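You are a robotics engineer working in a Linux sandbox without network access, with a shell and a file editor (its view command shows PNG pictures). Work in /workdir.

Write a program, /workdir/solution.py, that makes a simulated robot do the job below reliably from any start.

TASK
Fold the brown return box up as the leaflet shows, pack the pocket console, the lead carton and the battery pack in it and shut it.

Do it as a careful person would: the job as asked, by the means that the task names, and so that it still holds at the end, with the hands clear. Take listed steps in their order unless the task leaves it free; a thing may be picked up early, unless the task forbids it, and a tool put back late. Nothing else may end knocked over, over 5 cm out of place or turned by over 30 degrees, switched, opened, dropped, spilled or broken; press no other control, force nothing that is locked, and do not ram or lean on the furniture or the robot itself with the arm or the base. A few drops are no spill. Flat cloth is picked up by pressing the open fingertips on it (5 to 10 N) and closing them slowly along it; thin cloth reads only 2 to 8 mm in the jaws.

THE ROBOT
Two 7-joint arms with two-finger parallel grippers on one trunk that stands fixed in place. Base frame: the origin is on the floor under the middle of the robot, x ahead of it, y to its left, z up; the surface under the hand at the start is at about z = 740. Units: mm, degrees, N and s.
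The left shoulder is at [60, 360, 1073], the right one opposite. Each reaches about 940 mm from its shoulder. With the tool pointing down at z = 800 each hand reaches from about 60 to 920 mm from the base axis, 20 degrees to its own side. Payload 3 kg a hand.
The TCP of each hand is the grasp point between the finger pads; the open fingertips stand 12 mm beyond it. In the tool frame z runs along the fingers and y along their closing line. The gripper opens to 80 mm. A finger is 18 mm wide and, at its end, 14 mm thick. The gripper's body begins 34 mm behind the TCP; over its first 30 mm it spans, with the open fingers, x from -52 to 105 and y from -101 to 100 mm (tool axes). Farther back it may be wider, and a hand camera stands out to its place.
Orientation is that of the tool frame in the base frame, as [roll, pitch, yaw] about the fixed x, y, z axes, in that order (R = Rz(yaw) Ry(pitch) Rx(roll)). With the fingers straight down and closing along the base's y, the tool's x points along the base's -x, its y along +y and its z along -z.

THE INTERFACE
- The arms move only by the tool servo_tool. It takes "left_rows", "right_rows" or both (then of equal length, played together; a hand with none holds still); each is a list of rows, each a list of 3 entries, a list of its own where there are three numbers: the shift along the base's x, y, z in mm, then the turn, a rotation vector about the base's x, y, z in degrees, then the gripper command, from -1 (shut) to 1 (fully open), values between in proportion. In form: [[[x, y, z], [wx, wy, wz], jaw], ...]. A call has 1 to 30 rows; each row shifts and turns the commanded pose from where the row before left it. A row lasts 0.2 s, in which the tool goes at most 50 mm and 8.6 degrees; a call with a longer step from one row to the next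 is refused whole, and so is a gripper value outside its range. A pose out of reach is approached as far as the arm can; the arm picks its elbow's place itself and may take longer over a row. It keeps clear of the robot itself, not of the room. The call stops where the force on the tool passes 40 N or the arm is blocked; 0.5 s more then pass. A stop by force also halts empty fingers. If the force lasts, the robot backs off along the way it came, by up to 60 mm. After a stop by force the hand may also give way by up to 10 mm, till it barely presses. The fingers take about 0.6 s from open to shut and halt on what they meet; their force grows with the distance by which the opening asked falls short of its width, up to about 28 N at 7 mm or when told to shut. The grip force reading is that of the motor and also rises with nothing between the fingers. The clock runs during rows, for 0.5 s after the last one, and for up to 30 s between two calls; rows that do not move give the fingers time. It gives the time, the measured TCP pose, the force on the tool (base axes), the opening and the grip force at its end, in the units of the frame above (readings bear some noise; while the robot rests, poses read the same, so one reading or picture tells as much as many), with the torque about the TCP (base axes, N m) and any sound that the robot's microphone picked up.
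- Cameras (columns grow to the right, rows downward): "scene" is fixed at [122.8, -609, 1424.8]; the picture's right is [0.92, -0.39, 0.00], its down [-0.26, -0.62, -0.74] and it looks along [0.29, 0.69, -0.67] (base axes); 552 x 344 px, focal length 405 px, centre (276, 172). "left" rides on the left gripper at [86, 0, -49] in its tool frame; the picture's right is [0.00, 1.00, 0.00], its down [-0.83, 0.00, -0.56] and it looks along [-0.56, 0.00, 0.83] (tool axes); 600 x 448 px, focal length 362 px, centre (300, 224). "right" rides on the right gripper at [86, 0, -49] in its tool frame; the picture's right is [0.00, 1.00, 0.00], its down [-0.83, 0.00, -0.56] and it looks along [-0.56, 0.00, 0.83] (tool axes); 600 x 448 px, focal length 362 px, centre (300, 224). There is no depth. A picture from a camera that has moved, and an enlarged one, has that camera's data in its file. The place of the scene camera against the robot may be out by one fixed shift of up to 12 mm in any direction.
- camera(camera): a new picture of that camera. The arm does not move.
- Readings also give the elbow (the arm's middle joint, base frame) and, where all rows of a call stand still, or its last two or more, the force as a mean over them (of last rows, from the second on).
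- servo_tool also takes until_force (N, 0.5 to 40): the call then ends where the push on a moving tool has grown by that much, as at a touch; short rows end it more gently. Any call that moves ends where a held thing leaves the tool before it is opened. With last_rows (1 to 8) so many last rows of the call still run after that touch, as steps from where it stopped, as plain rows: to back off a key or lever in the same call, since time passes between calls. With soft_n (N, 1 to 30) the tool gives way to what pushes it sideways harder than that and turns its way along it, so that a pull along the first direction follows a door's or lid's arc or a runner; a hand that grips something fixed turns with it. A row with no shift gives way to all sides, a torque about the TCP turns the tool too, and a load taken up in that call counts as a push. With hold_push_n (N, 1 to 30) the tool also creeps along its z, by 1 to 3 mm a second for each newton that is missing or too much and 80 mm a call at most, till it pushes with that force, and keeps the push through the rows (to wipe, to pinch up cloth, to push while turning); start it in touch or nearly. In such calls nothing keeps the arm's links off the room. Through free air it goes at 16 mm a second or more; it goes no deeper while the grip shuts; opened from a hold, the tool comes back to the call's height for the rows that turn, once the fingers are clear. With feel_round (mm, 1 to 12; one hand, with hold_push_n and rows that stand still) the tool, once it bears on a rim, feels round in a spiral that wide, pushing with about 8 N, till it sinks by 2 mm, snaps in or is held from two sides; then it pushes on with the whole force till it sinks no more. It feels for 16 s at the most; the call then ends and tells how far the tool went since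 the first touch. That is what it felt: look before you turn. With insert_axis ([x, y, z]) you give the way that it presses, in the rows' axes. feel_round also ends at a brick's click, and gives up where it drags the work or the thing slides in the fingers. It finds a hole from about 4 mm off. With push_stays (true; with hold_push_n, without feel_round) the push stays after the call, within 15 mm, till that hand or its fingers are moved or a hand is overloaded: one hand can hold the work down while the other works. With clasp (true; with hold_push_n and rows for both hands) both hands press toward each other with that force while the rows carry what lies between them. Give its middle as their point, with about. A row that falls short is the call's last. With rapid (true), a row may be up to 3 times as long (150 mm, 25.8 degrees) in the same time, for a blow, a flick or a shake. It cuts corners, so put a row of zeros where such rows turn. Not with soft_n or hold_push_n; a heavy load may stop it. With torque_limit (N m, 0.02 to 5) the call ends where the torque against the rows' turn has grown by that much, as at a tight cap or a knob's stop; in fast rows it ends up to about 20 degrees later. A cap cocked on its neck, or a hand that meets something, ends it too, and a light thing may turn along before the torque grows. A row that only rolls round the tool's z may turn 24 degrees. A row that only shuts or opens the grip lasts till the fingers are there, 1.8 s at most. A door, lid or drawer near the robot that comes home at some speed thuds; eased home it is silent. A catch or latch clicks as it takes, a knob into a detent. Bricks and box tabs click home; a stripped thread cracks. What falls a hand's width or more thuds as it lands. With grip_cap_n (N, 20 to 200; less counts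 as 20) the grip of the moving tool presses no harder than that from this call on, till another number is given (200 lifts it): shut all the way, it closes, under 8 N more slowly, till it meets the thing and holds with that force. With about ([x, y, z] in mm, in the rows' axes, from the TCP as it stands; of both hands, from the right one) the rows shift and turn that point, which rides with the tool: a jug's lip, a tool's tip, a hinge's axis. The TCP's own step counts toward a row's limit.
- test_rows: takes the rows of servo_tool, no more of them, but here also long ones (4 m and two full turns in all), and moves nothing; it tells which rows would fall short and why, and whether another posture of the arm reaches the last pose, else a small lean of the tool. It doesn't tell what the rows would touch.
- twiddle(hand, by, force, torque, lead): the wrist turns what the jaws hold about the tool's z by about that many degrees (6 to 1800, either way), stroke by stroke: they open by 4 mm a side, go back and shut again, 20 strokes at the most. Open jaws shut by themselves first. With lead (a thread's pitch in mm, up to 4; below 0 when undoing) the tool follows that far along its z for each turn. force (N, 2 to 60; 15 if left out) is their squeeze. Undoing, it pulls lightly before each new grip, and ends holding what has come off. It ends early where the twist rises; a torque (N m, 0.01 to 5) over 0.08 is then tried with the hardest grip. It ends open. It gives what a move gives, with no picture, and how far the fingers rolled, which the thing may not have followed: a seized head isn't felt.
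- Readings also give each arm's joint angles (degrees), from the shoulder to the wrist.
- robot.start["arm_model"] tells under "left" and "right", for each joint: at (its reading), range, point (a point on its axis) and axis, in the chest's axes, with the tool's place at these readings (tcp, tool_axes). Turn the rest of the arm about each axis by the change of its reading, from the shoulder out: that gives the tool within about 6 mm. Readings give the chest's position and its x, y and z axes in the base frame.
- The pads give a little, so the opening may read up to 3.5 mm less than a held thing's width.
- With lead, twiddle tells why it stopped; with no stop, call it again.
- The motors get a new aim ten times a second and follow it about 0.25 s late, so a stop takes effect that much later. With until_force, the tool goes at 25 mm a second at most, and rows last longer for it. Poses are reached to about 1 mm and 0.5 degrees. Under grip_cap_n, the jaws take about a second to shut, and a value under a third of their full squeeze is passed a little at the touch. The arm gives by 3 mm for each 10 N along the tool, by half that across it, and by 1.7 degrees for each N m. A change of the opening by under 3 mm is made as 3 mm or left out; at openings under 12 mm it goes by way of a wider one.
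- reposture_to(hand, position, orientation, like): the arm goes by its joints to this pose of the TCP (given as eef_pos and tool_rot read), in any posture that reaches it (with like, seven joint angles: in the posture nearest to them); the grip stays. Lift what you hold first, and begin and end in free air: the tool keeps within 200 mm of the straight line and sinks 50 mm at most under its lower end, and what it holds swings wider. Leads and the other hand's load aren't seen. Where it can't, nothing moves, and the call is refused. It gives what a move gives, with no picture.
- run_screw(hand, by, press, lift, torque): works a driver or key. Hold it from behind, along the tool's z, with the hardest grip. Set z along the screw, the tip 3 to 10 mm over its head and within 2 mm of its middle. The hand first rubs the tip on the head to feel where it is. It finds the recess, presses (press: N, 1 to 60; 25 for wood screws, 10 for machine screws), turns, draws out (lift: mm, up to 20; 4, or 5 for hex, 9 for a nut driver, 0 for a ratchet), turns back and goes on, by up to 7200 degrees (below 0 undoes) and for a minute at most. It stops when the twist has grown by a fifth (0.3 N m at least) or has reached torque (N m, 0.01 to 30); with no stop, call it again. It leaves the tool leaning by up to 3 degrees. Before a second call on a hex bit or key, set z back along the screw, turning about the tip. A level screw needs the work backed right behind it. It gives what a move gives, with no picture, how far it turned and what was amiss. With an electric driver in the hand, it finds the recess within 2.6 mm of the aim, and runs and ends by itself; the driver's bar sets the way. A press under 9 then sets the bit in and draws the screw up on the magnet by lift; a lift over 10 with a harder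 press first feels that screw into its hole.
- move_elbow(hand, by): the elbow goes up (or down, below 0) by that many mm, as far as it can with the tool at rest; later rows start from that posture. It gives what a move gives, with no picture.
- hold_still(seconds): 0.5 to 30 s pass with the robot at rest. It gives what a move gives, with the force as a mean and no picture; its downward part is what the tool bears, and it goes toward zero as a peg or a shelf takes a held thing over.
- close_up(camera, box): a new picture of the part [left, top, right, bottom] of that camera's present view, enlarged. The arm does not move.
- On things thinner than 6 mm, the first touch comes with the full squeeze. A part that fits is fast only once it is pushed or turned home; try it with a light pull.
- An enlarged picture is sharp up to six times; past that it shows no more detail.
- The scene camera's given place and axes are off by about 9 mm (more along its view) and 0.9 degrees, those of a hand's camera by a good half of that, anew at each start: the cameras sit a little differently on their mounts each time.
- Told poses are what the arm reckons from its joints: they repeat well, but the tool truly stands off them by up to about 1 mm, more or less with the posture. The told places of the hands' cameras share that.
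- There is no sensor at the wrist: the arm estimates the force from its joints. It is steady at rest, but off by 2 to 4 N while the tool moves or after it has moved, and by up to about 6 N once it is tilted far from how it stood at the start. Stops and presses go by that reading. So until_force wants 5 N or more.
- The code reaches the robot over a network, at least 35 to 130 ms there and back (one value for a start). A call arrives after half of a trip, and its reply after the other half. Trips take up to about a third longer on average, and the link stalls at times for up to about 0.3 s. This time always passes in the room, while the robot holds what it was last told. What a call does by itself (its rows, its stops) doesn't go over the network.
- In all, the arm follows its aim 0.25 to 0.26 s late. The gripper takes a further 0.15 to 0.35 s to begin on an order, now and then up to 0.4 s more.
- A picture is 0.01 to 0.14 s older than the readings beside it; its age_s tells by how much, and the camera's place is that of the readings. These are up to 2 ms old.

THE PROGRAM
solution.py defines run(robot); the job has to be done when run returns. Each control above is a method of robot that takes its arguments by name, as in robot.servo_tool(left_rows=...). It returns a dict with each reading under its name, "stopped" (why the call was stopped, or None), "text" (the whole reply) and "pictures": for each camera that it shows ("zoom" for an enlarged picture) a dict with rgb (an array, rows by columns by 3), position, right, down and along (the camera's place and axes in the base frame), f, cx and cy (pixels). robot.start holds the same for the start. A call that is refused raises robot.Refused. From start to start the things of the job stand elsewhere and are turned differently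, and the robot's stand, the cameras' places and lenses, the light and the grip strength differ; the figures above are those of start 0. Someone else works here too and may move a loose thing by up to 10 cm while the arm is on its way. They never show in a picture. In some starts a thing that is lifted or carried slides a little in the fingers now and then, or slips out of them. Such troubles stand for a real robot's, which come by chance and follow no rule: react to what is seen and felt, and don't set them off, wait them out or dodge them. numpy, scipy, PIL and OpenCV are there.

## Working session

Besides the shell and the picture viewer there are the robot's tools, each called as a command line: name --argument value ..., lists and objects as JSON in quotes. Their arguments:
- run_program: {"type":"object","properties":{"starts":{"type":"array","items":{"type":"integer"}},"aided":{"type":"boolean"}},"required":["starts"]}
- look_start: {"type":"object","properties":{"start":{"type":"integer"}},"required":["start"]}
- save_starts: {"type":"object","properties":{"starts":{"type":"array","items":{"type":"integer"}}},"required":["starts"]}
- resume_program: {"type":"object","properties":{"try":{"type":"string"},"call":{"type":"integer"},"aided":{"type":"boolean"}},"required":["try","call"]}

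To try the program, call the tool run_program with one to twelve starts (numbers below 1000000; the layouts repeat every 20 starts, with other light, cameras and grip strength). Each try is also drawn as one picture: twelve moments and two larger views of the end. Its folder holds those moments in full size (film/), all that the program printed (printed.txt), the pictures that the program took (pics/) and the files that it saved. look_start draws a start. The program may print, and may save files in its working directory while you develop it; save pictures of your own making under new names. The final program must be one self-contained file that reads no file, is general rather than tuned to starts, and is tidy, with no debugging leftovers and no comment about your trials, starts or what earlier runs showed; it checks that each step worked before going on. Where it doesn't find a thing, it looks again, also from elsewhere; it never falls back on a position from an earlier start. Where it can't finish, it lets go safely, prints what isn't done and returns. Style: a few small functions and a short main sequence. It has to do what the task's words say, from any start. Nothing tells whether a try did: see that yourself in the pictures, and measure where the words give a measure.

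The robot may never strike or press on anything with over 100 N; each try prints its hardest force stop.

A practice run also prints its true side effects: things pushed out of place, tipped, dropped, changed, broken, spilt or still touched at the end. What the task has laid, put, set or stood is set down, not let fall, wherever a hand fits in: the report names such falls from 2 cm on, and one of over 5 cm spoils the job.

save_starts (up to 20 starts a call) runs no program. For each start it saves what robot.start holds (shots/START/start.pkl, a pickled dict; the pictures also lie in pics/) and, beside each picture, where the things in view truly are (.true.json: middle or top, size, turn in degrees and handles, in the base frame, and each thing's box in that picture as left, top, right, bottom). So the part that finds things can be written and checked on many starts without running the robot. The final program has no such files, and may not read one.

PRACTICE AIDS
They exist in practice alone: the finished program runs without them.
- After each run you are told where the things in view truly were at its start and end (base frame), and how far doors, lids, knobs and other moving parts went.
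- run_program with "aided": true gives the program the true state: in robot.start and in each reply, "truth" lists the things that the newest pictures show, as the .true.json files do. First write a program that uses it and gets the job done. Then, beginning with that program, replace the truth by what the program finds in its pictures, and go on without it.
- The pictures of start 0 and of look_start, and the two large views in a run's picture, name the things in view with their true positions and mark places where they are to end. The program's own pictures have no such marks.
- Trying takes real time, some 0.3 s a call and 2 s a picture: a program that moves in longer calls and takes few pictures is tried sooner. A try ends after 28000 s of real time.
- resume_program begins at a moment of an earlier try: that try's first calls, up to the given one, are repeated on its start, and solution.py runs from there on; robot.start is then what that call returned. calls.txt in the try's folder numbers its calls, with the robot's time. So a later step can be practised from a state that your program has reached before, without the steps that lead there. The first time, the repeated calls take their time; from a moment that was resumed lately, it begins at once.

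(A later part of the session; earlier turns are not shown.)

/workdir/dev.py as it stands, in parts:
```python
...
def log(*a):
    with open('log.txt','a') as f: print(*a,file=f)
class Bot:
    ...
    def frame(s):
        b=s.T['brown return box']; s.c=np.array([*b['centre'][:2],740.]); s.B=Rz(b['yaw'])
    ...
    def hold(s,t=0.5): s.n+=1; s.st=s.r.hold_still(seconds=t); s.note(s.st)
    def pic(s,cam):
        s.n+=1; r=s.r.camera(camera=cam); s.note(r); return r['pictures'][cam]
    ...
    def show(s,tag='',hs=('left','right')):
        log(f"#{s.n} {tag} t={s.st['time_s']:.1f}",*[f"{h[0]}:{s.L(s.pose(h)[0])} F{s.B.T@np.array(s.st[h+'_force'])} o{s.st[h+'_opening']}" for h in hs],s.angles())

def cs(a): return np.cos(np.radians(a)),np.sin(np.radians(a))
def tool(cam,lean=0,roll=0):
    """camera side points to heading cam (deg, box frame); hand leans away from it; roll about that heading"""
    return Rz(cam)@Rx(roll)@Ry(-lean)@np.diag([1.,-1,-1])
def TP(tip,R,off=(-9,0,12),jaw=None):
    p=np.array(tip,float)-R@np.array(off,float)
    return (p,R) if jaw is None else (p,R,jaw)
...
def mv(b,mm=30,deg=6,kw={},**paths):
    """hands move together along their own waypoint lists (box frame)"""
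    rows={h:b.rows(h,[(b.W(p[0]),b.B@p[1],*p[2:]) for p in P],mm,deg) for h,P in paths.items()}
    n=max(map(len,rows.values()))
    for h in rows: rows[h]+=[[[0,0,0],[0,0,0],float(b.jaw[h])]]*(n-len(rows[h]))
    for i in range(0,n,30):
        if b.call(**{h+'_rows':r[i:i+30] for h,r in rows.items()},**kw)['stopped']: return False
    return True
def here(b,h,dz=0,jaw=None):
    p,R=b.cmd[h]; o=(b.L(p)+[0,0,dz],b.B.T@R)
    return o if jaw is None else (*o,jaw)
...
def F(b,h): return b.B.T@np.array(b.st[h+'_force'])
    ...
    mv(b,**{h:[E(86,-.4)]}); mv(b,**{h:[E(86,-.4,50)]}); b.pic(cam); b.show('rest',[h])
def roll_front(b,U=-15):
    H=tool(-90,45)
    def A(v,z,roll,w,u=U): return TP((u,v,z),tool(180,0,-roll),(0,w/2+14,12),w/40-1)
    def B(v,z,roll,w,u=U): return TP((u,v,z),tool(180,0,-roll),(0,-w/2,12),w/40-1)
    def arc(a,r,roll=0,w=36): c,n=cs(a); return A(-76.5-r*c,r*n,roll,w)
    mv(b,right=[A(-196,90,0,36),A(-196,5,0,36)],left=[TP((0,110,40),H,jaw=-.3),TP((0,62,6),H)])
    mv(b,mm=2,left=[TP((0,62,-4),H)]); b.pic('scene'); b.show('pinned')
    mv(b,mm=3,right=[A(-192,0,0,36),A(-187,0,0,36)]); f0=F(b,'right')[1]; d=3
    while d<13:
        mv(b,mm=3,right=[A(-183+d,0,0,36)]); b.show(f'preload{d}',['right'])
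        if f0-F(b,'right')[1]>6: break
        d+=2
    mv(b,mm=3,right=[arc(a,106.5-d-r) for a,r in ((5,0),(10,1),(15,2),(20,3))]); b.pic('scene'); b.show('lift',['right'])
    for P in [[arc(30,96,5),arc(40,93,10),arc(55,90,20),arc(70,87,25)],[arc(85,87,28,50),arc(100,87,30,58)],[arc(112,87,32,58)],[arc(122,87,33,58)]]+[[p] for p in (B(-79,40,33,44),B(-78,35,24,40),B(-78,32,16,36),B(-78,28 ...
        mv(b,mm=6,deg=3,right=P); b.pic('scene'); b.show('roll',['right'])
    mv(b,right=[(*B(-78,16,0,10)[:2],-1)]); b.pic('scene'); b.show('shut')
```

```bash
cd /workdir && ./l 260
```

```text
/workdir/runs/027_start5
#0 start t=110.5 l:[134.5   2.  125.4] F[-1.4  0.  -0.9] o0.0 r:[-134.7   -4.3  125.3] F[0.6 1.  2.1] o0.0 sL=90 sR=89 efL=-18 efR=-13 ebL=-18 ebR=-14 | [469.0, 64.0, 742.0] y-8.0 t0
#11 rest t=136.4 l:[54.7 75.6 90. ] F[ 0.3  0.  -1. ] o23.8 sL=90 sR=88 efL=-18 efR=-13 ebL=-18 ebR=82 | [469.0, 64.0, 742.0] y-8.0 t0
#20 rest t=158.3 l:[-54.7  75.2  90.9] F[ 0.2  1.3 -0.9] o23.8 sL=88 sR=88 efL=-18 efR=-13 ebL=82 ebR=82 | [469.0, 63.0, 742.0] y-8.0 t0
#32 rest t=187.6 r:[-54.6 -76.2  90.7] F[-0.6  0.7 -0.4] o23.8 sL=88 sR=88 efL=82 efR=-13 ebL=82 ebR=82 | [471.0, 65.0, 742.0] y-8.0 t0
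#41 rest t=208.4 r:[ 54.2 -76.7  90.6] F[-1.6 -1.2  0.5] o23.8 sR=88 efL=82 efR=82 ebL=82 ebR=82 | [470.0, 65.0, 742.0] y-8.0 t0
#43 ears t=209.8 l:[  0.3 199.   53.5] F[-0.5  0.7 -2.4] o80.1 r:[ 54.2 -76.3  90.3] F[-2.4 -0.2  1.4] o23.8 sR=88 efL=82 efR=82 ebL=82 ebR=82 | [469.0, 64.0, 742.0] y-8.0 t0
#46 pinned t=214.3 l:[ 0.8 64.3 17.5] F[-6.1  0.5 19.5] o28.0 r:[ -16.  -228.3   17.9] F[0.5 0.1 2.1] o35.8 sL=88 sR=88 efL=82 efR=82 ebL=85 | [470.0, 64.0, 741.0] y-8.0 t0
#48 preload3 t=217.3 r:[ -15.4 -214.5   13.9] F[-0.8 -5.1  5.3] o34.4 sL=88 sR=88 efL=82 efR=82 ebL=85 | [470.0, 64.0, 741.0] y-8.0 t0
#49 preload5 t=218.2 r:[ -15.2 -213.1   13.8] F[-1.1 -7.5  5.5] o33.9 sL=88 sR=88 efL=82 efR=82 ebL=85 | [470.0, 65.0, 741.0] y-8.0 t0
#51 lift t=221.3 r:[ -15.4 -204.    47.4] F[-0.8 -9.6  2.8] o33.9 sL=88 sR=88 efL=82 efR=82 ebL=85 fw=7 wt=13 iw=12 | [471.0, 66.0, 741.0] y-8.0 t0
#53 roll t=224.9 r:[ -15.7 -140.7   80.3] F[ 1.3 -0.9  2. ] o35.8 sL=88 sR=88 efL=82 efR=82 ebL=85 wt=12 iw=-2 | [471.0, 66.0, 741.0] y-8.0 t0
#55 roll t=227.1 r:[ -15.4 -105.    75.5] F[0.3 0.6 2.4] o57.7 sL=88 sR=88 efL=82 efR=82 ebL=85 wt=12 iw=-2 | [471.0, 66.0, 741.0] y-8.0 t0
#57 roll t=228.7 r:[-15.  -86.8  70.2] F[0.7 1.8 2.7] o57.7 sL=88 sR=88 efL=82 efR=82 ebL=85 wt=12 iw=-2 | [471.0, 66.0, 741.0] y-8.0 t0
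#59 roll t=230.1 r:[-16.  -73.7  61.9] F[ 0.  -0.3  1.7] o57.7 sL=88 sR=88 efL=82 efR=82 ebL=85 wt=12 iw=-2 | [471.0, 65.0, 741.0] y-8.0 t0
#61 roll t=231.3 r:[-15.3 -67.4  64.2] F[-0.7  0.2  2.2] o43.7 sL=88 sR=88 efL=82 efR=82 ebL=85 wt=12 iw=-2 | [471.0, 65.0, 741.0] y-8.0 t0
#63 roll t=232.7 r:[-15.5 -65.3  56.1] F[0.4 0.3 1. ] o39.8 sL=88 sR=88 efL=82 efR=82 ebL=85 wt=12 iw=-2 | [471.0, 65.0, 741.0] y-8.0 t0
#65 roll t=234.2 r:[-15.4 -64.8  50.3] F[0.3 0.  0.4] o35.8 sL=88 sR=88 efL=82 efR=82 ebL=85 wt=12 iw=-2 | [471.0, 65.0, 741.0] y-8.0 t0
#67 roll t=235.6 r:[-15.2 -63.9  44.1] F[ 0.3 -0.3  0.5] o32.8 sL=88 sR=88 efL=82 efR=82 ebL=85 wt=12 iw=-2 | [471.0, 65.0, 741.0] y-8.0 t0
#69 roll t=237.0 r:[-14.5 -63.4  30.7] F[-2.1 -6.7  5.1] o32.8 sL=88 sR=88 efL=82 efR=82 ebL=82 wt=12 iw=-2 | [471.0, 66.0, 741.0] y-8.0 t0
#71 roll t=238.6 r:[-15.6 -68.1  29.9] F[-1.3 -2.6 -0.6] o21.8 sL=88 sR=88 efL=82 efR=82 ebL=86 wt=12 iw=-2 | [471.0, 66.0, 741.0] y-8.0 t0
#73 roll t=240.2 r:[-14.9 -71.2  30.1] F[0.1 0.6 0.2] o13.7 sL=88 sR=88 efL=82 efR=82 ebL=86 wt=12 iw=-2 | [471.0, 66.0, 741.0] y-8.0 t0
#75 shut t=241.7 l:[ 2.8 65.4 17.9] F[-1.8  2.  18.5] o28.0 r:[-15.1 -73.5  30.2] F[-1.2 -0.3  1.1] o0.0 sL=88 sR=88 efL=82 efR=82 ebL=86 wt=12 iw=-2 | [471.0, 65.0, 741.0] y-8.0 t0
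264.6908073425293
```

```bash
cd /workdir && python3 - <<'EOF'
s=open('dev.py').read()
s=s[:s.index('def roll_front(')]
s+='''def roll_front(b,U=-15,pinned=False):
    H=tool(-90,45)
    def A(v,z,roll,w,u=U): return TP((u,v,z),tool(180,0,-roll),(0,w/2+14,12),w/40-1)
    def B(v,z,roll,w,u=U): return TP((u,v,z),tool(180,0,-roll),(0,-w/2,12),w/40-1)
    def arc(a,r,roll=0,w=36): c,n=cs(a); return A(-76.5-r*c,r*n,roll,w)
    mv(b,right=[A(-196,90,0,36),A(-196,5,0,36)],left=[TP((0,110,40),H,jaw=-.3),TP((0,62,6),H)])
    mv(b,mm=2,left=[TP((0,62,-4),H)]); b.pic('scene'); b.show('pinned'); f0=F(b,'right')[1]
    mv(b,mm=3,right=[A(-192,-1,0,36),A(-187,-1,0,36)]); b.show('low',['right']); d=4
    while d<13:
        mv(b,mm=3,right=[A(-183+d,-.5,0,36)]); b.show(f'preload{d}',['right'])
        if f0-F(b,'right')[1]>6: break
        d+=2
    mv(b,mm=3,right=[arc(a,106.5-d-r) for a,r in ((5,0),(10,1),(15,2),(20,3),(30,7))]); b.pic('scene'); b.show('lift',['right'])
    mv(b,mm=10,right=[A(-192,35,0,36),A(-192,2,0,36)]); b.pic('scene'); b.show('rest',['right'])
    for P in [[arc(1,103),arc(10,100),arc(20,97)],[arc(30,92,5),arc(40,89,12),arc(55,86,20),arc(70,84,25)],[arc(85,83,28,50),arc(100,83,30,56)],[arc(112,83,32,56)],[arc(120,83,33,56)]]+[[p] for p in (B(-79,40,33,40),B(-78,35,24,38),B(-78,32,16,36),B(-78,28,8,34),B(-78,16,0,34),B(-78,16,0,22),B(-78,16,0,14))]:
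        mv(b,mm=6,deg=3,right=P); b.pic('scene'); b.show('roll',['right'])
    mv(b,right=[(*B(-78,16,0,10)[:2],-1)]); b.pic('scene'); b.show('shut')
'''
open('dev.py','w').write(s)
EOF
cat > solution.py <<'EOF'
import sys; sys.path.insert(0,'/workdir')
from dev import *
def run(robot):
    b=Bot(robot); b.frame(); b.show('start')
    roll_front(b)
    log(time.time()-b.t0)
EOF
```

```text
(no output)
```

resume_program --try "runs/027_start5" --call 111 --aided true

```text
start 5: the program ran to its end; ended at 245 s after 30 calls; force stops 0; side effects: parcel is still touched; parcel front is still touched; parcel inner is still touched; parcel right back ear is still touched; parcel left back ear is still touched; picture: runs/028_start5/film.png
truly, at the start (base frame, mm): brown return box middle [469.0, 63.0, 741.0], turned -12.0 degrees; pocket console middle [431.0, -269.0, 757.0], turned -72.0 degrees; brown return box inside top [469.0, 65.0, 743.0], turned -12.0 degrees; lead carton middle [518.0, -245.0, 758.0], turned -79.0 degrees; battery pack middle [600.0, -223.0, 756.0], turned -69.0 degrees; order board middle [508.0, -248.0, 744.0], turned -75.0 degrees; brown return box front wall middle [448.0, -37.0, 741.0], turned to -0.0 degrees (shut 90.0, open 0.0); brown return box back wall middle [491.0, 163.0, 741.0], turned to -0.0 degrees (shut 90.0, open 0.0); brown return box right side middle [589.0, 38.0, 741.0], turned to 0.0 degrees (shut 90.0, open 0.0); brown return box wall top middle [442.0, -65.0, 741.0], turned to -0.0 degrees (shut 90.0, open 0.0); brown return box left side middle [350.0, 89.0, 741.0], turned to 0.0 degrees (shut 90.0, open 0.0); brown return box right front ear middle [567.0, -62.0, 741.0], turned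 to -0.0 degrees (shut 90.0, open 0.0); brown return box right back ear middle [610.0, 137.0, 741.0], turned to 0.0 degrees (shut 90.0, open 0.0); brown return box inner wall middle [436.0, -93.0, 741.0], turned to -0.0 degrees (shut 90.0, open 0.0); brown return box left front ear middle [328.0, -11.0, 741.0], turned to -0.0 degrees (shut 90.0, open 0.0); brown return box left back ear middle [371.0, 188.0, 741.0], turned to 0.0 degrees (shut 90.0, open 0.0)
truly, at the end (base frame, mm): brown return box middle [471.0, 66.0, 741.0], turned -8.0 degrees; brown return box inside top [471.0, 68.0, 743.0], turned -8.0 degrees; battery pack middle [600.0, -223.0, 756.0], turned -69.0 degrees; brown return box inner wall middle [462.0, 5.0, 769.0], turned to 64.7 degrees (shut 90.0, open 0.0); brown return box front wall middle [460.0, -10.0, 767.0], turned to 88.8 degrees (shut 90.0, open 0.0); brown return box wall top middle [460.0, -7.0, 792.0], turned to 94.4 degrees (shut 90.0, open 0.0); brown return box back wall middle [485.0, 167.0, 742.0], turned to 0.0 degrees (shut 90.0, open 0.0); brown return box left front ear middle [394.0, 3.0, 767.0], turned to 89.5 degrees (shut 90.0, open 0.0); brown return box left back ear middle [414.0, 152.0, 767.0], turned to 82.8 degrees (shut 90.0, open 0.0); brown return box right front ear middle [527.0, -16.0, 767.0], turned to 89.5 degrees (shut 90.0, open 0.0); brown return box left side middle [375.0, 80.0, 767.0], turned to 89.6 degrees (shut 90.0, open 0.0); brown return box right side middle [567.0, 53.0, 767.0], turned to 89.6 degrees (shut 90.0, open 0.0); brown return box lid middle [499.0, 263.0, 742.0], turned to -0.0 degrees (shut 90.0, open 0.0); brown return box right lid wing middle [610.0, 251.0, 742.0], turned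 to 0.1 degrees (shut 90.0, open 0.0); brown return box left lid wing middle [389.0, 282.0, 742.0], turned to 0.1 degrees (shut 90.0, open 0.0); brown return box lid flap middle [512.0, 355.0, 742.0], turned to 0.0 degrees (shut 90.0, open 0.0)
truly, parts that move: brown return box front wall turns from 90 (shut) to 0 (open) degrees: -0 at the start, -0.1 to 90.6 on the way, 88.8 at the end; brown return box back wall turns from 90 (shut) to 0 (open) degrees: -0 at the start, -0.7 to 0.3 on the way, 0 at the end; brown return box right side turns from 90 (shut) to 0 (open) degrees: 0 at the start, 0 to 89.6 on the way, 89.6 at the end; brown return box wall top turns from 90 (shut) to 0 (open) degrees: -0 at the start, -0.1 to 94.4 on the way, 94.4 at the end; brown return box left side turns from 90 (shut) to 0 (open) degrees: 0 at the start, 0 to 89.8 on the way, 89.6 at the end; brown return box right front ear turns from 90 (shut) to 0 (open) degrees: -0 at the start, -13.4 to 141.8 on the way, 89.5 at the end; brown return box right back ear turns from 90 (shut) to 0 (open) degrees: 0 at the start, -13.7 to 142.6 on the way, 83.5 at the end; brown return box inner wall turns from 90 (shut) to 0 (open) degrees: -0 at the start, -0.4 to 64.7 on the way, 64.7 at the end
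```

```bash
cd /workdir && ./l 260
```

```text
/workdir/runs/028_start5
#0 start t=210.0 l:[  0.4 199.   53.4] F[-0.5  0.8 -2.4] o80.1 r:[ 54.2 -76.3  90.4] F[-2.5 -0.1  1.2] o23.8 sR=88 efL=82 efR=82 ebL=82 ebR=82 | [469.0, 64.0, 742.0] y-8.0 t0
#3 pinned t=214.3 l:[ 0.1 64.7 17.8] F[-5.5  0.5 20. ] o28.0 r:[ -15.5 -227.9   17.1] F[ 0.4 -0.   2.4] o35.8 sL=88 sR=88 efL=82 efR=82 ebL=84 | [469.0, 64.0, 741.0] y-8.0 t0
#4 low t=216.1 r:[ -15.4 -219.2   11.8] F[-0.9 -2.   3.1] o35.6 sL=88 sR=88 efL=82 efR=82 ebL=84 | [470.0, 64.0, 741.0] y-8.0 t0
#5 preload4 t=217.4 r:[ -14.8 -214.2   11.8] F[-1.7 -6.8  3.1] o34.2 sL=88 sR=88 efL=82 efR=82 ebL=84 | [470.0, 65.0, 741.0] y-8.0 t0
#7 lift t=221.8 r:[ -14.2 -193.5   61.4] F[-2.4 -6.2  4.1] o34.4 sL=88 sR=88 efL=82 efR=82 ebL=85 fw=7 wt=30 iw=15 | [471.0, 66.0, 741.0] y-8.0 t0
#9 rest t=224.2 r:[ -15.  -223.4   15. ] F[-0.5  0.2  2.7] o35.8 sL=88 sR=88 efL=82 efR=82 ebL=85 wt=10 | [471.0, 66.0, 741.0] y-8.0 t0
#11 roll t=226.9 r:[ -14.6 -201.1   46.2] F[-0.7 -4.3  0.7] o34.7 sL=88 sR=88 efL=82 efR=82 ebL=85 fw=6 wt=24 iw=9 | [471.0, 66.0, 741.0] y-8.0 t0
#13 roll t=230.5 r:[ -14.6 -140.    77.5] F[ 0.2 -3.4  2.7] o35.3 sL=88 sR=87 efL=83 efR=83 ebL=85 fw=38 wt=56 iw=11 | [471.0, 66.0, 741.0] y-8.0 t0
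#15 roll t=232.8 r:[ -14.9 -104.3   72.7] F[ 1.3 -1.5  4.3] o56.0 sL=86 sR=87 efL=87 efR=87 ebL=85 fw=67 wt=59 iw=10 | [471.0, 66.0, 741.0] y-8.0 t0
#17 roll t=234.4 r:[-14.7 -86.9  66.6] F[-0.2 -0.6  5.3] o56.3 sL=86 sR=87 efL=88 efR=88 ebL=85 fw=79 wt=60 iw=9 | [471.0, 66.0, 741.0] y-8.0 t0
#19 roll t=235.8 r:[-15.  -76.6  61. ] F[ 0.8 -0.3  6.3] o56.3 sL=86 sR=87 efL=89 efR=89 ebL=85 fw=87 wt=63 iw=9 | [471.0, 66.0, 741.0] y-8.0 t0
#21 roll t=237.6 r:[-14.2 -68.4  63. ] F[-1.5 -0.5  5.3] o39.8 sL=86 sR=87 efL=94 efR=93 ebL=85 fw=90 wt=64 iw=9 | [471.0, 66.0, 741.0] y-8.0 t0
#23 roll t=239.2 r:[-14.3 -64.5  56.2] F[0.7 0.1 7.1] o37.0 sL=88 sR=88 efR=94 ebL=85 fw=91 wt=82 iw=10 | [471.0, 66.0, 741.0] y-8.0 t0
#25 roll t=240.7 r:[-14.  -63.5  52.6] F[ 0.   0.4 10.4] o37.0 sL=88 sR=88 efR=94 ebL=85 fw=91 wt=83 iw=23 | [471.0, 66.0, 741.0] y-8.0 t0
#27 roll t=242.1 r:[-13.7 -61.5  45.2] F[-1.7  0.2  7.7] o34.4 sL=89 sR=89 efR=93 ebL=84 fw=90 wt=86 iw=40 | [471.0, 66.0, 741.0] y-8.0 t0
#29 roll t=243.5 r:[-13.2 -61.9  33.4] F[-1.1 -6.  11. ] o34.4 sL=89 sR=89 efR=90 ebL=82 fw=88 wt=88 iw=56 | [471.0, 66.0, 741.0] y-8.0 t0
  TXT stopped in row 2 (right hand): the held thing left the tool; the commanded pose is now the measured one
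#30 STOPPED t=245.3 l:[ 2.1 67.4 17.9] F[-1.2  0.5  0.3] o27.2 r:[-14.  -65.9  30.5] F[-0.3 -0.5  1.5] o22.1 sL=90 sR=90 efR=90 ebL=83 fw=89 wt=94 iw=65 | [471.0, 66.0, 741.0] y-8.0 t0
```

```bash
cd /workdir; ls; cat dev.py; echo ------; cat solution.py; echo -----; cat l; cat pm; ls runs | tail -5
```

```text
__pycache__
dev.py
l
pics
pm
runs
shots
solution.py
start0
tmp
"""Development helpers (not part of the final program)."""
import numpy as np, time
from scipy.spatial.transform import Rotation as Rot
np.set_printoptions(precision=1, suppress=True, linewidth=200)
def rot(ax,a): return Rot.from_euler(ax,a,degrees=True).as_matrix()
def Rx(a): return rot('x',a)
def Ry(a): return rot('y',a)
def Rz(a): return rot('z',a)
def R_of(rpy): return Rot.from_euler('xyz', rpy, degrees=True).as_matrix()
def rv(R): return Rot.from_matrix(R).as_rotvec(degrees=True)
DOWN=np.diag([-1.,1,-1])
SHORT={'left side':'sL','right side':'sR','left front ear':'efL','right front ear':'efR','left back ear':'ebL','right back ear':'ebR','front wall':'fw','wall top':'wt','inner wall':'iw','back wall':'bw','lid':'lid','left lid wing':'wL','right lid wing':'wR','lid flap':'fl'}
def log(*a):
    with open('log.txt','a') as f: print(*a,file=f)
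class Bot:
    def __init__(s,robot):
        s.r=robot; s.st=robot.start; s.jaw={h:np.clip(s.st[h+'_opening']/40-1,-1,1) for h in('left','right')}
        s.T={}; s.note(s.st); s.t0=time.time(); s.cmd={h:s.pose(h) for h in ('left','right')}; s.n=0
    def note(s,st):
        s.seen=set()
        for t in st.get('truth',[]): s.T[t['name']]=t; s.seen.add(t['name'])
    def pose(s,h): return np.array(s.st[h+'_eef_pos']),R_of(s.st[h+'_tool_rot'])
    def frame(s):
        b=s.T['brown return box']; s.c=np.array([*b['centre'][:2],740.]); s.B=Rz(b['yaw'])
    def W(s,p): return s.c+s.B@np.array(p,float)
    def L(s,p): return s.B.T@(np.array(p)-s.c)
    def angles(s):
        b=s.T['brown return box']
        return ' '.join(f"{v}={s.T['brown return box '+k]['now']:.0f}" for k,v in SHORT.items() if 'brown return box '+k in s.seen and abs(s.T['brown return box '+k]['now'])>.5)+f" | {b['centre']} y{b['yaw']} t{b['tilt']}"
    def call(s,**kw):
        s.st=s.r.servo_tool(**kw); s.note(s.st); s.n+=1
        for h in ('left','right'):
            if h+'_rows' in kw:
                p,R=s.cmd[h]
                for d,w,j in kw[h+'_rows']: p=p+np.array(d); R=Rot.from_rotvec(w,degrees=True).as_matrix()@R
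                s.cmd[h]=s.pose(h) if s.st['stopped'] else (p,R)
                e=np.linalg.norm(s.cmd[h][0]-s.pose(h)[0])
                if e>10: log('  OFF',h,s.B.T@(s.pose(h)[0]-s.cmd[h][0]))
        for l in s.st['text'].split('\n'):
            if not l.startswith(('left','right','chest','time_s','stops so far')) and 'as much as was asked' not in l: log('  TXT',l[:200])
        if s.st['stopped'] and 'until_force' not in kw: s.show('STOPPED'); raise SystemExit
        return s.st
    def hold(s,t=0.5): s.n+=1; s.st=s.r.hold_still(seconds=t); s.note(s.st)
    def pic(s,cam):
        s.n+=1; r=s.r.camera(camera=cam); s.note(r); return r['pictures'][cam]
    def rows(s,h,pts,mm,deg):
        p0,R0=s.cmd[h]; out=[]
        for pt in pts:
            p,R=np.array(pt[0],float),pt[1]
            if len(pt)>2: s.jaw[h]=pt[2]
            d=p-p0; w=rv(R@R0.T); n=int(max(np.linalg.norm(d)/mm,np.linalg.norm(w)/deg))+1
            out+=[[list(d/n),list(w/n),float(s.jaw[h])]]*n; p0,R0=p,R
        return out
    def go(s,h,pts,mm=30,deg=6,**kw):
        rows=s.rows(h,pts,mm,deg)
        for i in range(0,len(rows),30):
            if s.call(**{h+'_rows':rows[i:i+30]},**kw)['stopped']: return False
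        return True
    def gob(s,h,pts,**kw): return s.go(h,[(s.W(p[0]),s.B@p[1],*p[2:]) for p in pts],**kw)
    def show(s,tag='',hs=('left','right')):
        log(f"#{s.n} {tag} t={s.st['time_s']:.1f}",*[f"{h[0]}:{s.L(s.pose(h)[0])} F{s.B.T@np.array(s.st[h+'_force'])} o{s.st[h+'_opening']}" for h in hs],s.angles())

def cs(a): return np.cos(np.radians(a)),np.sin(np.radians(a))
def tool(cam,lean=0,roll=0):
    """camera side points to heading cam (deg, box frame); hand leans away from it; roll about that heading"""
    return Rz(cam)@Rx(roll)@Ry(-lean)@np.diag([1.,-1,-1])
def TP(tip,R,off=(-9,0,12),jaw=None):
    p=np.array(tip,float)-R@np.array(off,float)
    return (p,R) if jaw is None else (p,R,jaw)
def both(b,paths,mm=30,deg=6,**kw):
    """paths: hand -> equally long lists of (p,R[,jaw]) in the box frame"""
    cur=dict(b.cmd); rows={h:[] for h in paths}
    for k in range(len(next(iter(paths.values())))):
        seg={}
        for h,P in paths.items():
            p,R=b.W(P[k][0]),b.B@P[k][1]
            if len(P[k])>2: b.jaw[h]=P[k][2]
            seg[h]=(p-cur[h][0],rv(R@cur[h][1].T)); cur[h]=(p,R)
        n=max(int(max(np.linalg.norm(d)/mm,np.linalg.norm(w)/deg))+1 for d,w in seg.values())
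        for h,(d,w) in seg.items(): rows[h]+=[[list(d/n),list(w/n),float(b.jaw[h])]]*n
    n=len(next(iter(rows.values())))
    for i in range(0,n,30): b.call(**{h+'_rows':r[i:i+30] for h,r in rows.items()},**kw)
def touch(b,h,depth=15):
    p,R=b.cmd[h]; b.go(h,[(p-[0,0,depth],R)],mm=2,until_force=5)
    q=b.pose(h)[0]; b.cmd[h]=(np.array([p[0],p[1],q[2]]),R)
def press(b,h,d=7): p,R=b.cmd[h]; b.go(h,[(p-[0,0,d],R)],mm=2)
def joints(b): log('   J',b.st['left_joint angles'],b.st['right_joint angles'])

def mv(b,mm=30,deg=6,kw={},**paths):
    """hands move together along their own waypoint lists (box frame)"""
    rows={h:b.rows(h,[(b.W(p[0]),b.B@p[1],*p[2:]) for p in P],mm,deg) for h,P in paths.items()}
    n=max(map(len,rows.values()))
    for h in rows: rows[h]+=[[[0,0,0],[0,0,0],float(b.jaw[h])]]*(n-len(rows[h]))
    for i in range(0,n,30):
        if b.call(**{h+'_rows':r[i:i+30] for h,r in rows.items()},**kw)['stopped']: return False
    return True
def here(b,h,dz=0,jaw=None):
    p,R=b.cmd[h]; o=(b.L(p)+[0,0,dz],b.B.T@R)
    return o if jaw is None else (*o,jaw)
def pin(b,h,u,v,R,jaw=1,z=3,d=7,up=60):
    mv(b,**{h:[TP((u,v,z+up),R,jaw=jaw),TP((u,v,z+3),R)]}); mv(b,mm=2,**{h:[TP((u,v,z-d),R)]})
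def unpin(b,h,up=70): mv(b,mm=20,**{h:[here(b,h,up)]})
class Fold:
    def __init__(s,at,out,L,R,gap=0):
        s.at=np.array([*at,0.]); s.e=np.array([*cs(out),0.]); s.L=L; s.R=R
        s.off=np.array([-9,-np.sign(R[:,1]@s.e)*(14+gap/2),12]); s.jaw=gap/40-1
    def P(s,r,z): return TP(s.at+s.e*r+[0,0,z],s.R,s.off,s.jaw)
    def edge(s,a,d): c,n=cs(a); return s.P((s.L-d)*c+1.3*n,1.5+(s.L-d)*n-1.3*c)
    def tip(s,a):
        c,n=cs(a)
        if a<=90: return s.P(s.L*c+1.5*n,max(1,1.5+s.L*n-1.5*c-10))
        return s.P((s.L-10)*c+1.5*n,1.5+(s.L-10)*n-1.5*c)
    def arc(s,a,d): c,n=cs(a); return s.P((s.L-d)*c+1.5*n,1.5+(s.L-d)*n-1.5*c)
def F(b,h): return b.B.T@np.array(b.st[h+'_force'])
def lift(b,h,f,top=40,end=60,cam=None,want=6.5):
    mv(b,**{h:[f.P(f.L+9,60),f.P(f.L+9,5)]})
    mv(b,mm=3,**{h:[f.P(f.L+8,0),f.P(f.L+4,0)]}); f0=F(b,h)@f.e; d=3
    while d<13:
        mv(b,mm=3,**{h:[f.arc(0,d)]}); b.show(f'preload{d}')
        if F(b,h)@f.e-f0>want: break
        d+=2
    for a in range(10,top+1,10):
        mv(b,mm=2.5,**{h:[f.arc(a-5,d),f.arc(a,d)]})
        if cam: b.pic(cam)
        b.show(f'lifted{a}',[h])
    mv(b,mm=10,**{h:[f.P(f.L+8,f.L*cs(top)[1]-5),f.P(f.L+8,1)]})
    if cam: b.pic(cam)
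    b.show('released',[h])
    mv(b,mm=5,**{h:[f.arc(a,7) for a in np.arange(1,end+2,10)]}); b.show('raised',[h])
def ear_pose(su,sv,a,jaw,dz=0,lean=2):
    c,n=cs(lean); out=np.array([su*c,0,-n]); up=np.array([su*n,0,c]); c,n=cs(a)
    d=c*np.array([0,sv,0])-n*out; x=su*d
    return np.array([su*96.5,sv*73,1.5])+up*(36.5+dz)+d*45,np.column_stack([x,np.cross(-up,x),-up]),jaw
def ear(b,h,su,sv,peak=142,wait=4,cam='scene',a0=-12):
    E=lambda a,j,dz=0:ear_pose(su,sv,a,j,dz)
    mv(b,deg=8,**{h:[E(a0,0,50),E(a0,0)]})
    mv(b,**{h:[E(a0,-1)]})
    mv(b,deg=8,**{h:[E(a,-1) for a in np.linspace(a0,peak,11)]})
    if wait: b.hold(wait)
    mv(b,deg=8,**{h:[E(a,-1) for a in np.linspace(peak,86,5)]})
    mv(b,**{h:[E(86,-.4)]}); mv(b,**{h:[E(86,-.4,50)]}); b.pic(cam); b.show('rest',[h])
def roll_front(b,U=-15,pinned=False):
    H=tool(-90,45)
    def A(v,z,roll,w,u=U): return TP((u,v,z),tool(180,0,-roll),(0,w/2+14,12),w/40-1)
    def B(v,z,roll,w,u=U): return TP((u,v,z),tool(180,0,-roll),(0,-w/2,12),w/40-1)
    def arc(a,r,roll=0,w=36): c,n=cs(a); return A(-76.5-r*c,r*n,roll,w)
    mv(b,right=[A(-196,90,0,36),A(-196,5,0,36)],left=[TP((0,110,40),H,jaw=-.3),TP((0,62,6),H)])
    mv(b,mm=2,left=[TP((0,62,-4),H)]); b.pic('scene'); b.show('pinned'); f0=F(b,'right')[1]
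    mv(b,mm=3,right=[A(-192,-1,0,36),A(-187,-1,0,36)]); b.show('low',['right']); d=4
    while d<13:
        mv(b,mm=3,right=[A(-183+d,-.5,0,36)]); b.show(f'preload{d}',['right'])
        if f0-F(b,'right')[1]>6: break
        d+=2
    mv(b,mm=3,right=[arc(a,106.5-d-r) for a,r in ((5,0),(10,1),(15,2),(20,3),(30,7))]); b.pic('scene'); b.show('lift',['right'])
    mv(b,mm=10,right=[A(-192,35,0,36),A(-192,2,0,36)]); b.pic('scene'); b.show('rest',['right'])
    for P in [[arc(1,103),arc(10,100),arc(20,97)],[arc(30,92,5),arc(40,89,12),arc(55,86,20),arc(70,84,25)],[arc(85,83,28,50),arc(100,83,30,56)],[arc(112,83,32,56)],[arc(120,83,33,56)]]+[[p] for p in (B(-79,40,33,40),B(-78,35,24,38),B(-78,32,16,36),B(-78,28,8,34),B(-78,16,0,34),B(-78,16,0,22),B(-78,16,0,14))]:
        mv(b,mm=6,deg=3,right=P); b.pic('scene'); b.show('roll',['right'])
    mv(b,right=[(*B(-78,16,0,10)[:2],-1)]); b.pic('scene'); b.show('shut')
------
import sys; sys.path.insert(0,'/workdir')
from dev import *
def run(robot):
    b=Bot(robot); b.frame(); b.show('start')
    roll_front(b)
    log(time.time()-b.t0)
-----
#!/bin/bash
d=$(ls -d /workdir/runs/* | tail -1); echo $d; cut -c1-${1:-220} $d/log.txt
#!/bin/bash
# montage of the last N pictures of the newest run
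d=$(ls -d /workdir/runs/* | tail -1); python3 /workdir/tmp/mont.py /workdir/tmp/m.png ${2:-2} ${3:-1} $(ls $d/pics/*.png | tail -${1:-4})
024_start5
025_start5
026_start5
027_start5
028_start5
```

```bash
cd /workdir; ./l 220 | tail -40; cat runs/028_start5/calls.txt | tail -36 | cut -c1-200
```

```text
/workdir/runs/028_start5
#0 start t=210.0 l:[  0.4 199.   53.4] F[-0.5  0.8 -2.4] o80.1 r:[ 54.2 -76.3  90.4] F[-2.5 -0.1  1.2] o23.8 sR=88 efL=82 efR=82 ebL=82 ebR=82 | [469.0, 64.0, 742.0] y-8.0 t0
#3 pinned t=214.3 l:[ 0.1 64.7 17.8] F[-5.5  0.5 20. ] o28.0 r:[ -15.5 -227.9   17.1] F[ 0.4 -0.   2.4] o35.8 sL=88 sR=88 efL=82 efR=82 ebL=84 | [469.0, 64.0, 741.0] y-8.0 t0
#4 low t=216.1 r:[ -15.4 -219.2   11.8] F[-0.9 -2.   3.1] o35.6 sL=88 sR=88 efL=82 efR=82 ebL=84 | [470.0, 64.0, 741.0] y-8.0 t0
#5 preload4 t=217.4 r:[ -14.8 -214.2   11.8] F[-1.7 -6.8  3.1] o34.2 sL=88 sR=88 efL=82 efR=82 ebL=84 | [470.0, 65.0, 741.0] y-8.0 t0
#7 lift t=221.8 r:[ -14.2 -193.5   61.4] F[-2.4 -6.2  4.1] o34.4 sL=88 sR=88 efL=82 efR=82 ebL=85 fw=7 wt=30 iw=15 | [471.0, 66.0, 741.0] y-8.0 t0
#9 rest t=224.2 r:[ -15.  -223.4   15. ] F[-0.5  0.2  2.7] o35.8 sL=88 sR=88 efL=82 efR=82 ebL=85 wt=10 | [471.0, 66.0, 741.0] y-8.0 t0
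#11 roll t=226.9 r:[ -14.6 -201.1   46.2] F[-0.7 -4.3  0.7] o34.7 sL=88 sR=88 efL=82 efR=82 ebL=85 fw=6 wt=24 iw=9 | [471.0, 66.0, 741.0] y-8.0 t0
#13 roll t=230.5 r:[ -14.6 -140.    77.5] F[ 0.2 -3.4  2.7] o35.3 sL=88 sR=87 efL=83 efR=83 ebL=85 fw=38 wt=56 iw=11 | [471.0, 66.0, 741.0] y-8.0 t0
#15 roll t=232.8 r:[ -14.9 -104.3   72.7] F[ 1.3 -1.5  4.3] o56.0 sL=86 sR=87 efL=87 efR=87 ebL=85 fw=67 wt=59 iw=10 | [471.0, 66.0, 741.0] y-8.0 t0
#17 roll t=234.4 r:[-14.7 -86.9  66.6] F[-0.2 -0.6  5.3] o56.3 sL=86 sR=87 efL=88 efR=88 ebL=85 fw=79 wt=60 iw=9 | [471.0, 66.0, 741.0] y-8.0 t0
#19 roll t=235.8 r:[-15.  -76.6  61. ] F[ 0.8 -0.3  6.3] o56.3 sL=86 sR=87 efL=89 efR=89 ebL=85 fw=87 wt=63 iw=9 | [471.0, 66.0, 741.0] y-8.0 t0
#21 roll t=237.6 r:[-14.2 -68.4  63. ] F[-1.5 -0.5  5.3] o39.8 sL=86 sR=87 efL=94 efR=93 ebL=85 fw=90 wt=64 iw=9 | [471.0, 66.0, 741.0] y-8.0 t0
#23 roll t=239.2 r:[-14.3 -64.5  56.2] F[0.7 0.1 7.1] o37.0 sL=88 sR=88 efR=94 ebL=85 fw=91 wt=82 iw=10 | [471.0, 66.0, 741.0] y-8.0 t0
#25 roll t=240.7 r:[-14.  -63.5  52.6] F[ 0.   0.4 10.4] o37.0 sL=88 sR=88 efR=94 ebL=85 fw=91 wt=83 iw=23 | [471.0, 66.0, 741.0] y-8.0 t0
#27 roll t=242.1 r:[-13.7 -61.5  45.2] F[-1.7  0.2  7.7] o34.4 sL=89 sR=89 efR=93 ebL=84 fw=90 wt=86 iw=40 | [471.0, 66.0, 741.0] y-8.0 t0
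#29 roll t=243.5 r:[-13.2 -61.9  33.4] F[-1.1 -6.  11. ] o34.4 sL=89 sR=89 efR=90 ebL=82 fw=88 wt=88 iw=56 | [471.0, 66.0, 741.0] y-8.0 t0
  TXT stopped in row 2 (right hand): the held thing left the tool; the commanded pose is now the measured one
#30 STOPPED t=245.3 l:[ 2.1 67.4 17.9] F[-1.2  0.5  0.3] o27.2 r:[-14.  -65.9  30.5] F[-0.3 -0.5  1.5] o22.1 sL=90 sR=90 efR=90 ebL=83 fw=89 wt=94 iw=65 | [471.0, 66.0, 741.0] y-8.0 t0
106 206.1 s servo_tool
107 207.3 s servo_tool
108 208.4 s servo_tool
109 208.6 s camera
110 209.8 s servo_tool
111 210.0 s camera
112 212.4 s servo_tool
113 214.3 s servo_tool
114 214.5 s camera
115 216.1 s servo_tool
116 217.4 s servo_tool
117 221.8 s servo_tool
118 222.0 s camera
119 224.2 s servo_tool
120 224.4 s camera
121 226.9 s servo_tool
122 227.0 s camera
123 230.5 s servo_tool
124 230.7 s camera
125 232.8 s servo_tool
126 232.9 s camera
127 234.4 s servo_tool
128 234.6 s camera
129 235.8 s servo_tool
130 236.0 s camera
131 237.6 s servo_tool
132 237.9 s camera
133 239.2 s servo_tool
134 239.4 s camera
135 240.7 s servo_tool
136 240.8 s camera
137 242.1 s servo_tool
138 242.2 s camera
139 243.5 s servo_tool
140 243.7 s camera
141 245.3 s servo_tool
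```

View /workdir/start0/pics/000_scene.png

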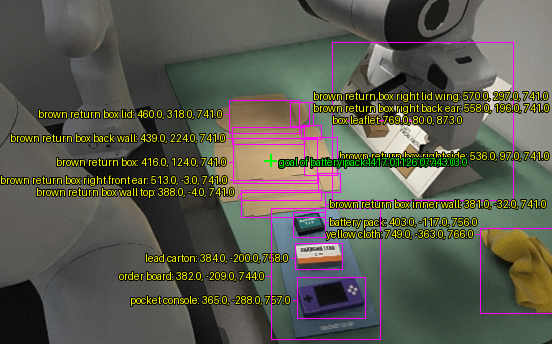

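```bash
cd /workdir; cat > solution.py <<'E'
import sys; sys.path.insert(0,'/workdir')
from dev import *
def run(robot):
    b=Bot(robot); b.pic('scene'); b.frame(); b.show('start')
    U=-15
    def B(v,z,roll,w,u=U): return TP((u,v,z),tool(180,0,-roll),(0,-w/2,12),w/40-1)
    b.jaw['right']=22/40-1
    for w in (16,12,0):
        try: mv(b,right=[(*B(-78-.0,16,0,max(w,10))[:2],w/40-1)])
        except SystemExit: pass
        b.pic('scene'); b.show('shut%d'%w)
    b.hold(2); b.pic('scene'); b.show('held')
    mv(b,right=[here(b,'right',0,-.3)]); b.pic('scene'); b.show('open')
    mv(b,right=[here(b,'right',70)],left=[here(b,'left',100)]); b.pic('scene'); b.show('up')
    b.pic('right'); b.pic('left'); b.show('up')
    log(b.T)
E
ls pics tmp | head -80
```

```text
pics:

tmp:
geo.py
lay.py
lay2.py
m.png
m2.png
mont.py
o.png
ortho.py
scenes0.png
scenes1.png
```

resume_program --try "runs/028_start5" --call 141 --aided true

```text
start 5: the program ran to its end; ended at 257 s after 15 calls; force stops 0; side effects: parcel front is still touched; parcel inner is still touched; picture: runs/029_start5/film.png
truly, at the start (base frame, mm): brown return box middle [469.0, 63.0, 741.0], turned -12.0 degrees; pocket console middle [431.0, -269.0, 757.0], turned -72.0 degrees; brown return box inside top [469.0, 65.0, 743.0], turned -12.0 degrees; lead carton middle [518.0, -245.0, 758.0], turned -79.0 degrees; battery pack middle [600.0, -223.0, 756.0], turned -69.0 degrees; order board middle [508.0, -248.0, 744.0], turned -75.0 degrees; brown return box front wall middle [448.0, -37.0, 741.0], turned to -0.0 degrees (shut 90.0, open 0.0); brown return box back wall middle [491.0, 163.0, 741.0], turned to -0.0 degrees (shut 90.0, open 0.0); brown return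 box right side middle [589.0, 38.0, 741.0], turned to 0.0 degrees (shut 90.0, open 0.0); brown return box wall top middle [442.0, -65.0, 741.0], turned to -0.0 degrees (shut 90.0, open 0.0); brown return box left side middle [350.0, 89.0, 741.0], turned to 0.0 degrees (shut 90.0, open 0.0); brown return box right front ear middle [567.0, -62.0, 741.0], turned to -0.0 degrees (shut 90.0, open 0.0); brown return box right back ear middle [610.0, 137.0, 741.0], turned to 0.0 degrees (shut 90.0, open 0.0); brown return box inner wall middle [436.0, -93.0, 741.0], turned to -0.0 degrees (shut 90.0, open 0.0); brown return box left front ear middle [328.0, -11.0, 741.0], turned to -0.0 degrees (shut 90.0, open 0.0); brown return box left back ear middle [371.0, 188.0, 741.0], turned to 0.0 degrees (shut 90.0, open 0.0)
truly, at the end (base frame, mm): brown return box middle [470.0, 53.0, 793.0], turned -8.0 degrees; pocket console middle [431.0, -269.0, 757.0], turned -72.0 degrees; brown return box inside top [470.0, 55.0, 794.0], turned -8.0 degrees; lead carton middle [518.0, -245.0, 758.0], turned -79.0 degrees; battery pack middle [600.0, -223.0, 756.0], turned -69.0 degrees; brown return box inner wall middle [463.0, 3.0, 836.0], turned to 70.5 degrees (shut 90.0, open 0.0); brown return box front wall middle [460.0, -18.0, 833.0], turned to 87.3 degrees (shut 90.0, open 0.0); brown return box wall top middle [461.0, -10.0, 859.0], turned to 77.2 degrees (shut 90.0, open 0.0); brown return box left front ear middle [393.0, -4.0, 833.0], turned to 89.4 degrees (shut 90.0, open 0.0); brown return box back wall middle [483.0, 153.0, 774.0], turned to 1.2 degrees (shut 90.0, open 0.0); brown return box right back ear middle [549.0, 125.0, 804.0], turned to 79.9 degrees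 (shut 90.0, open 0.0); brown return box left back ear middle [413.0, 143.0, 804.0], turned to 81.2 degrees (shut 90.0, open 0.0); brown return box left side middle [374.0, 71.0, 818.0], turned to 89.0 degrees (shut 90.0, open 0.0); brown return box right side middle [566.0, 45.0, 818.0], turned to 89.0 degrees (shut 90.0, open 0.0); brown return box lid middle [496.0, 248.0, 759.0], turned to 1.2 degrees (shut 90.0, open 0.0); brown return box right lid wing middle [607.0, 236.0, 758.0], turned to 0.1 degrees (shut 90.0, open 0.0)
truly, parts that move: brown return box front wall turns from 90 (shut) to 0 (open) degrees: -0 at the start, -0 to 90.6 on the way, 87.3 at the end; brown return box back wall turns from 90 (shut) to 0 (open) degrees: -0 at the start, -0 to 1.2 on the way, 1.2 at the end; brown return box right side turns from 90 (shut) to 0 (open) degrees: 0 at the start, 0 to 89.6 on the way, 89 at the end; brown return box wall top turns from 90 (shut) to 0 (open) degrees: -0 at the start, -0.1 to 94.4 on the way, 77.2 at the end; brown return box left side turns from 90 (shut) to 0 (open) degrees: 0 at the start, 0 to 89.6 on the way, 89 at the end; brown return box right front ear turns from 90 (shut) to 0 (open) degrees: -0 at the start, -0 to 94.3 on the way, 89.4 at the end; brown return box right back ear turns from 90 (shut) to 0 (open) degrees: 0 at the start, 0 to 84.6 on the way, 79.9 at the end; brown return box inner wall turns from 90 (shut) to 0 (open) degrees: -0 at the start, -0.4 to 78.9 on the way, 70.5 at the end
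```

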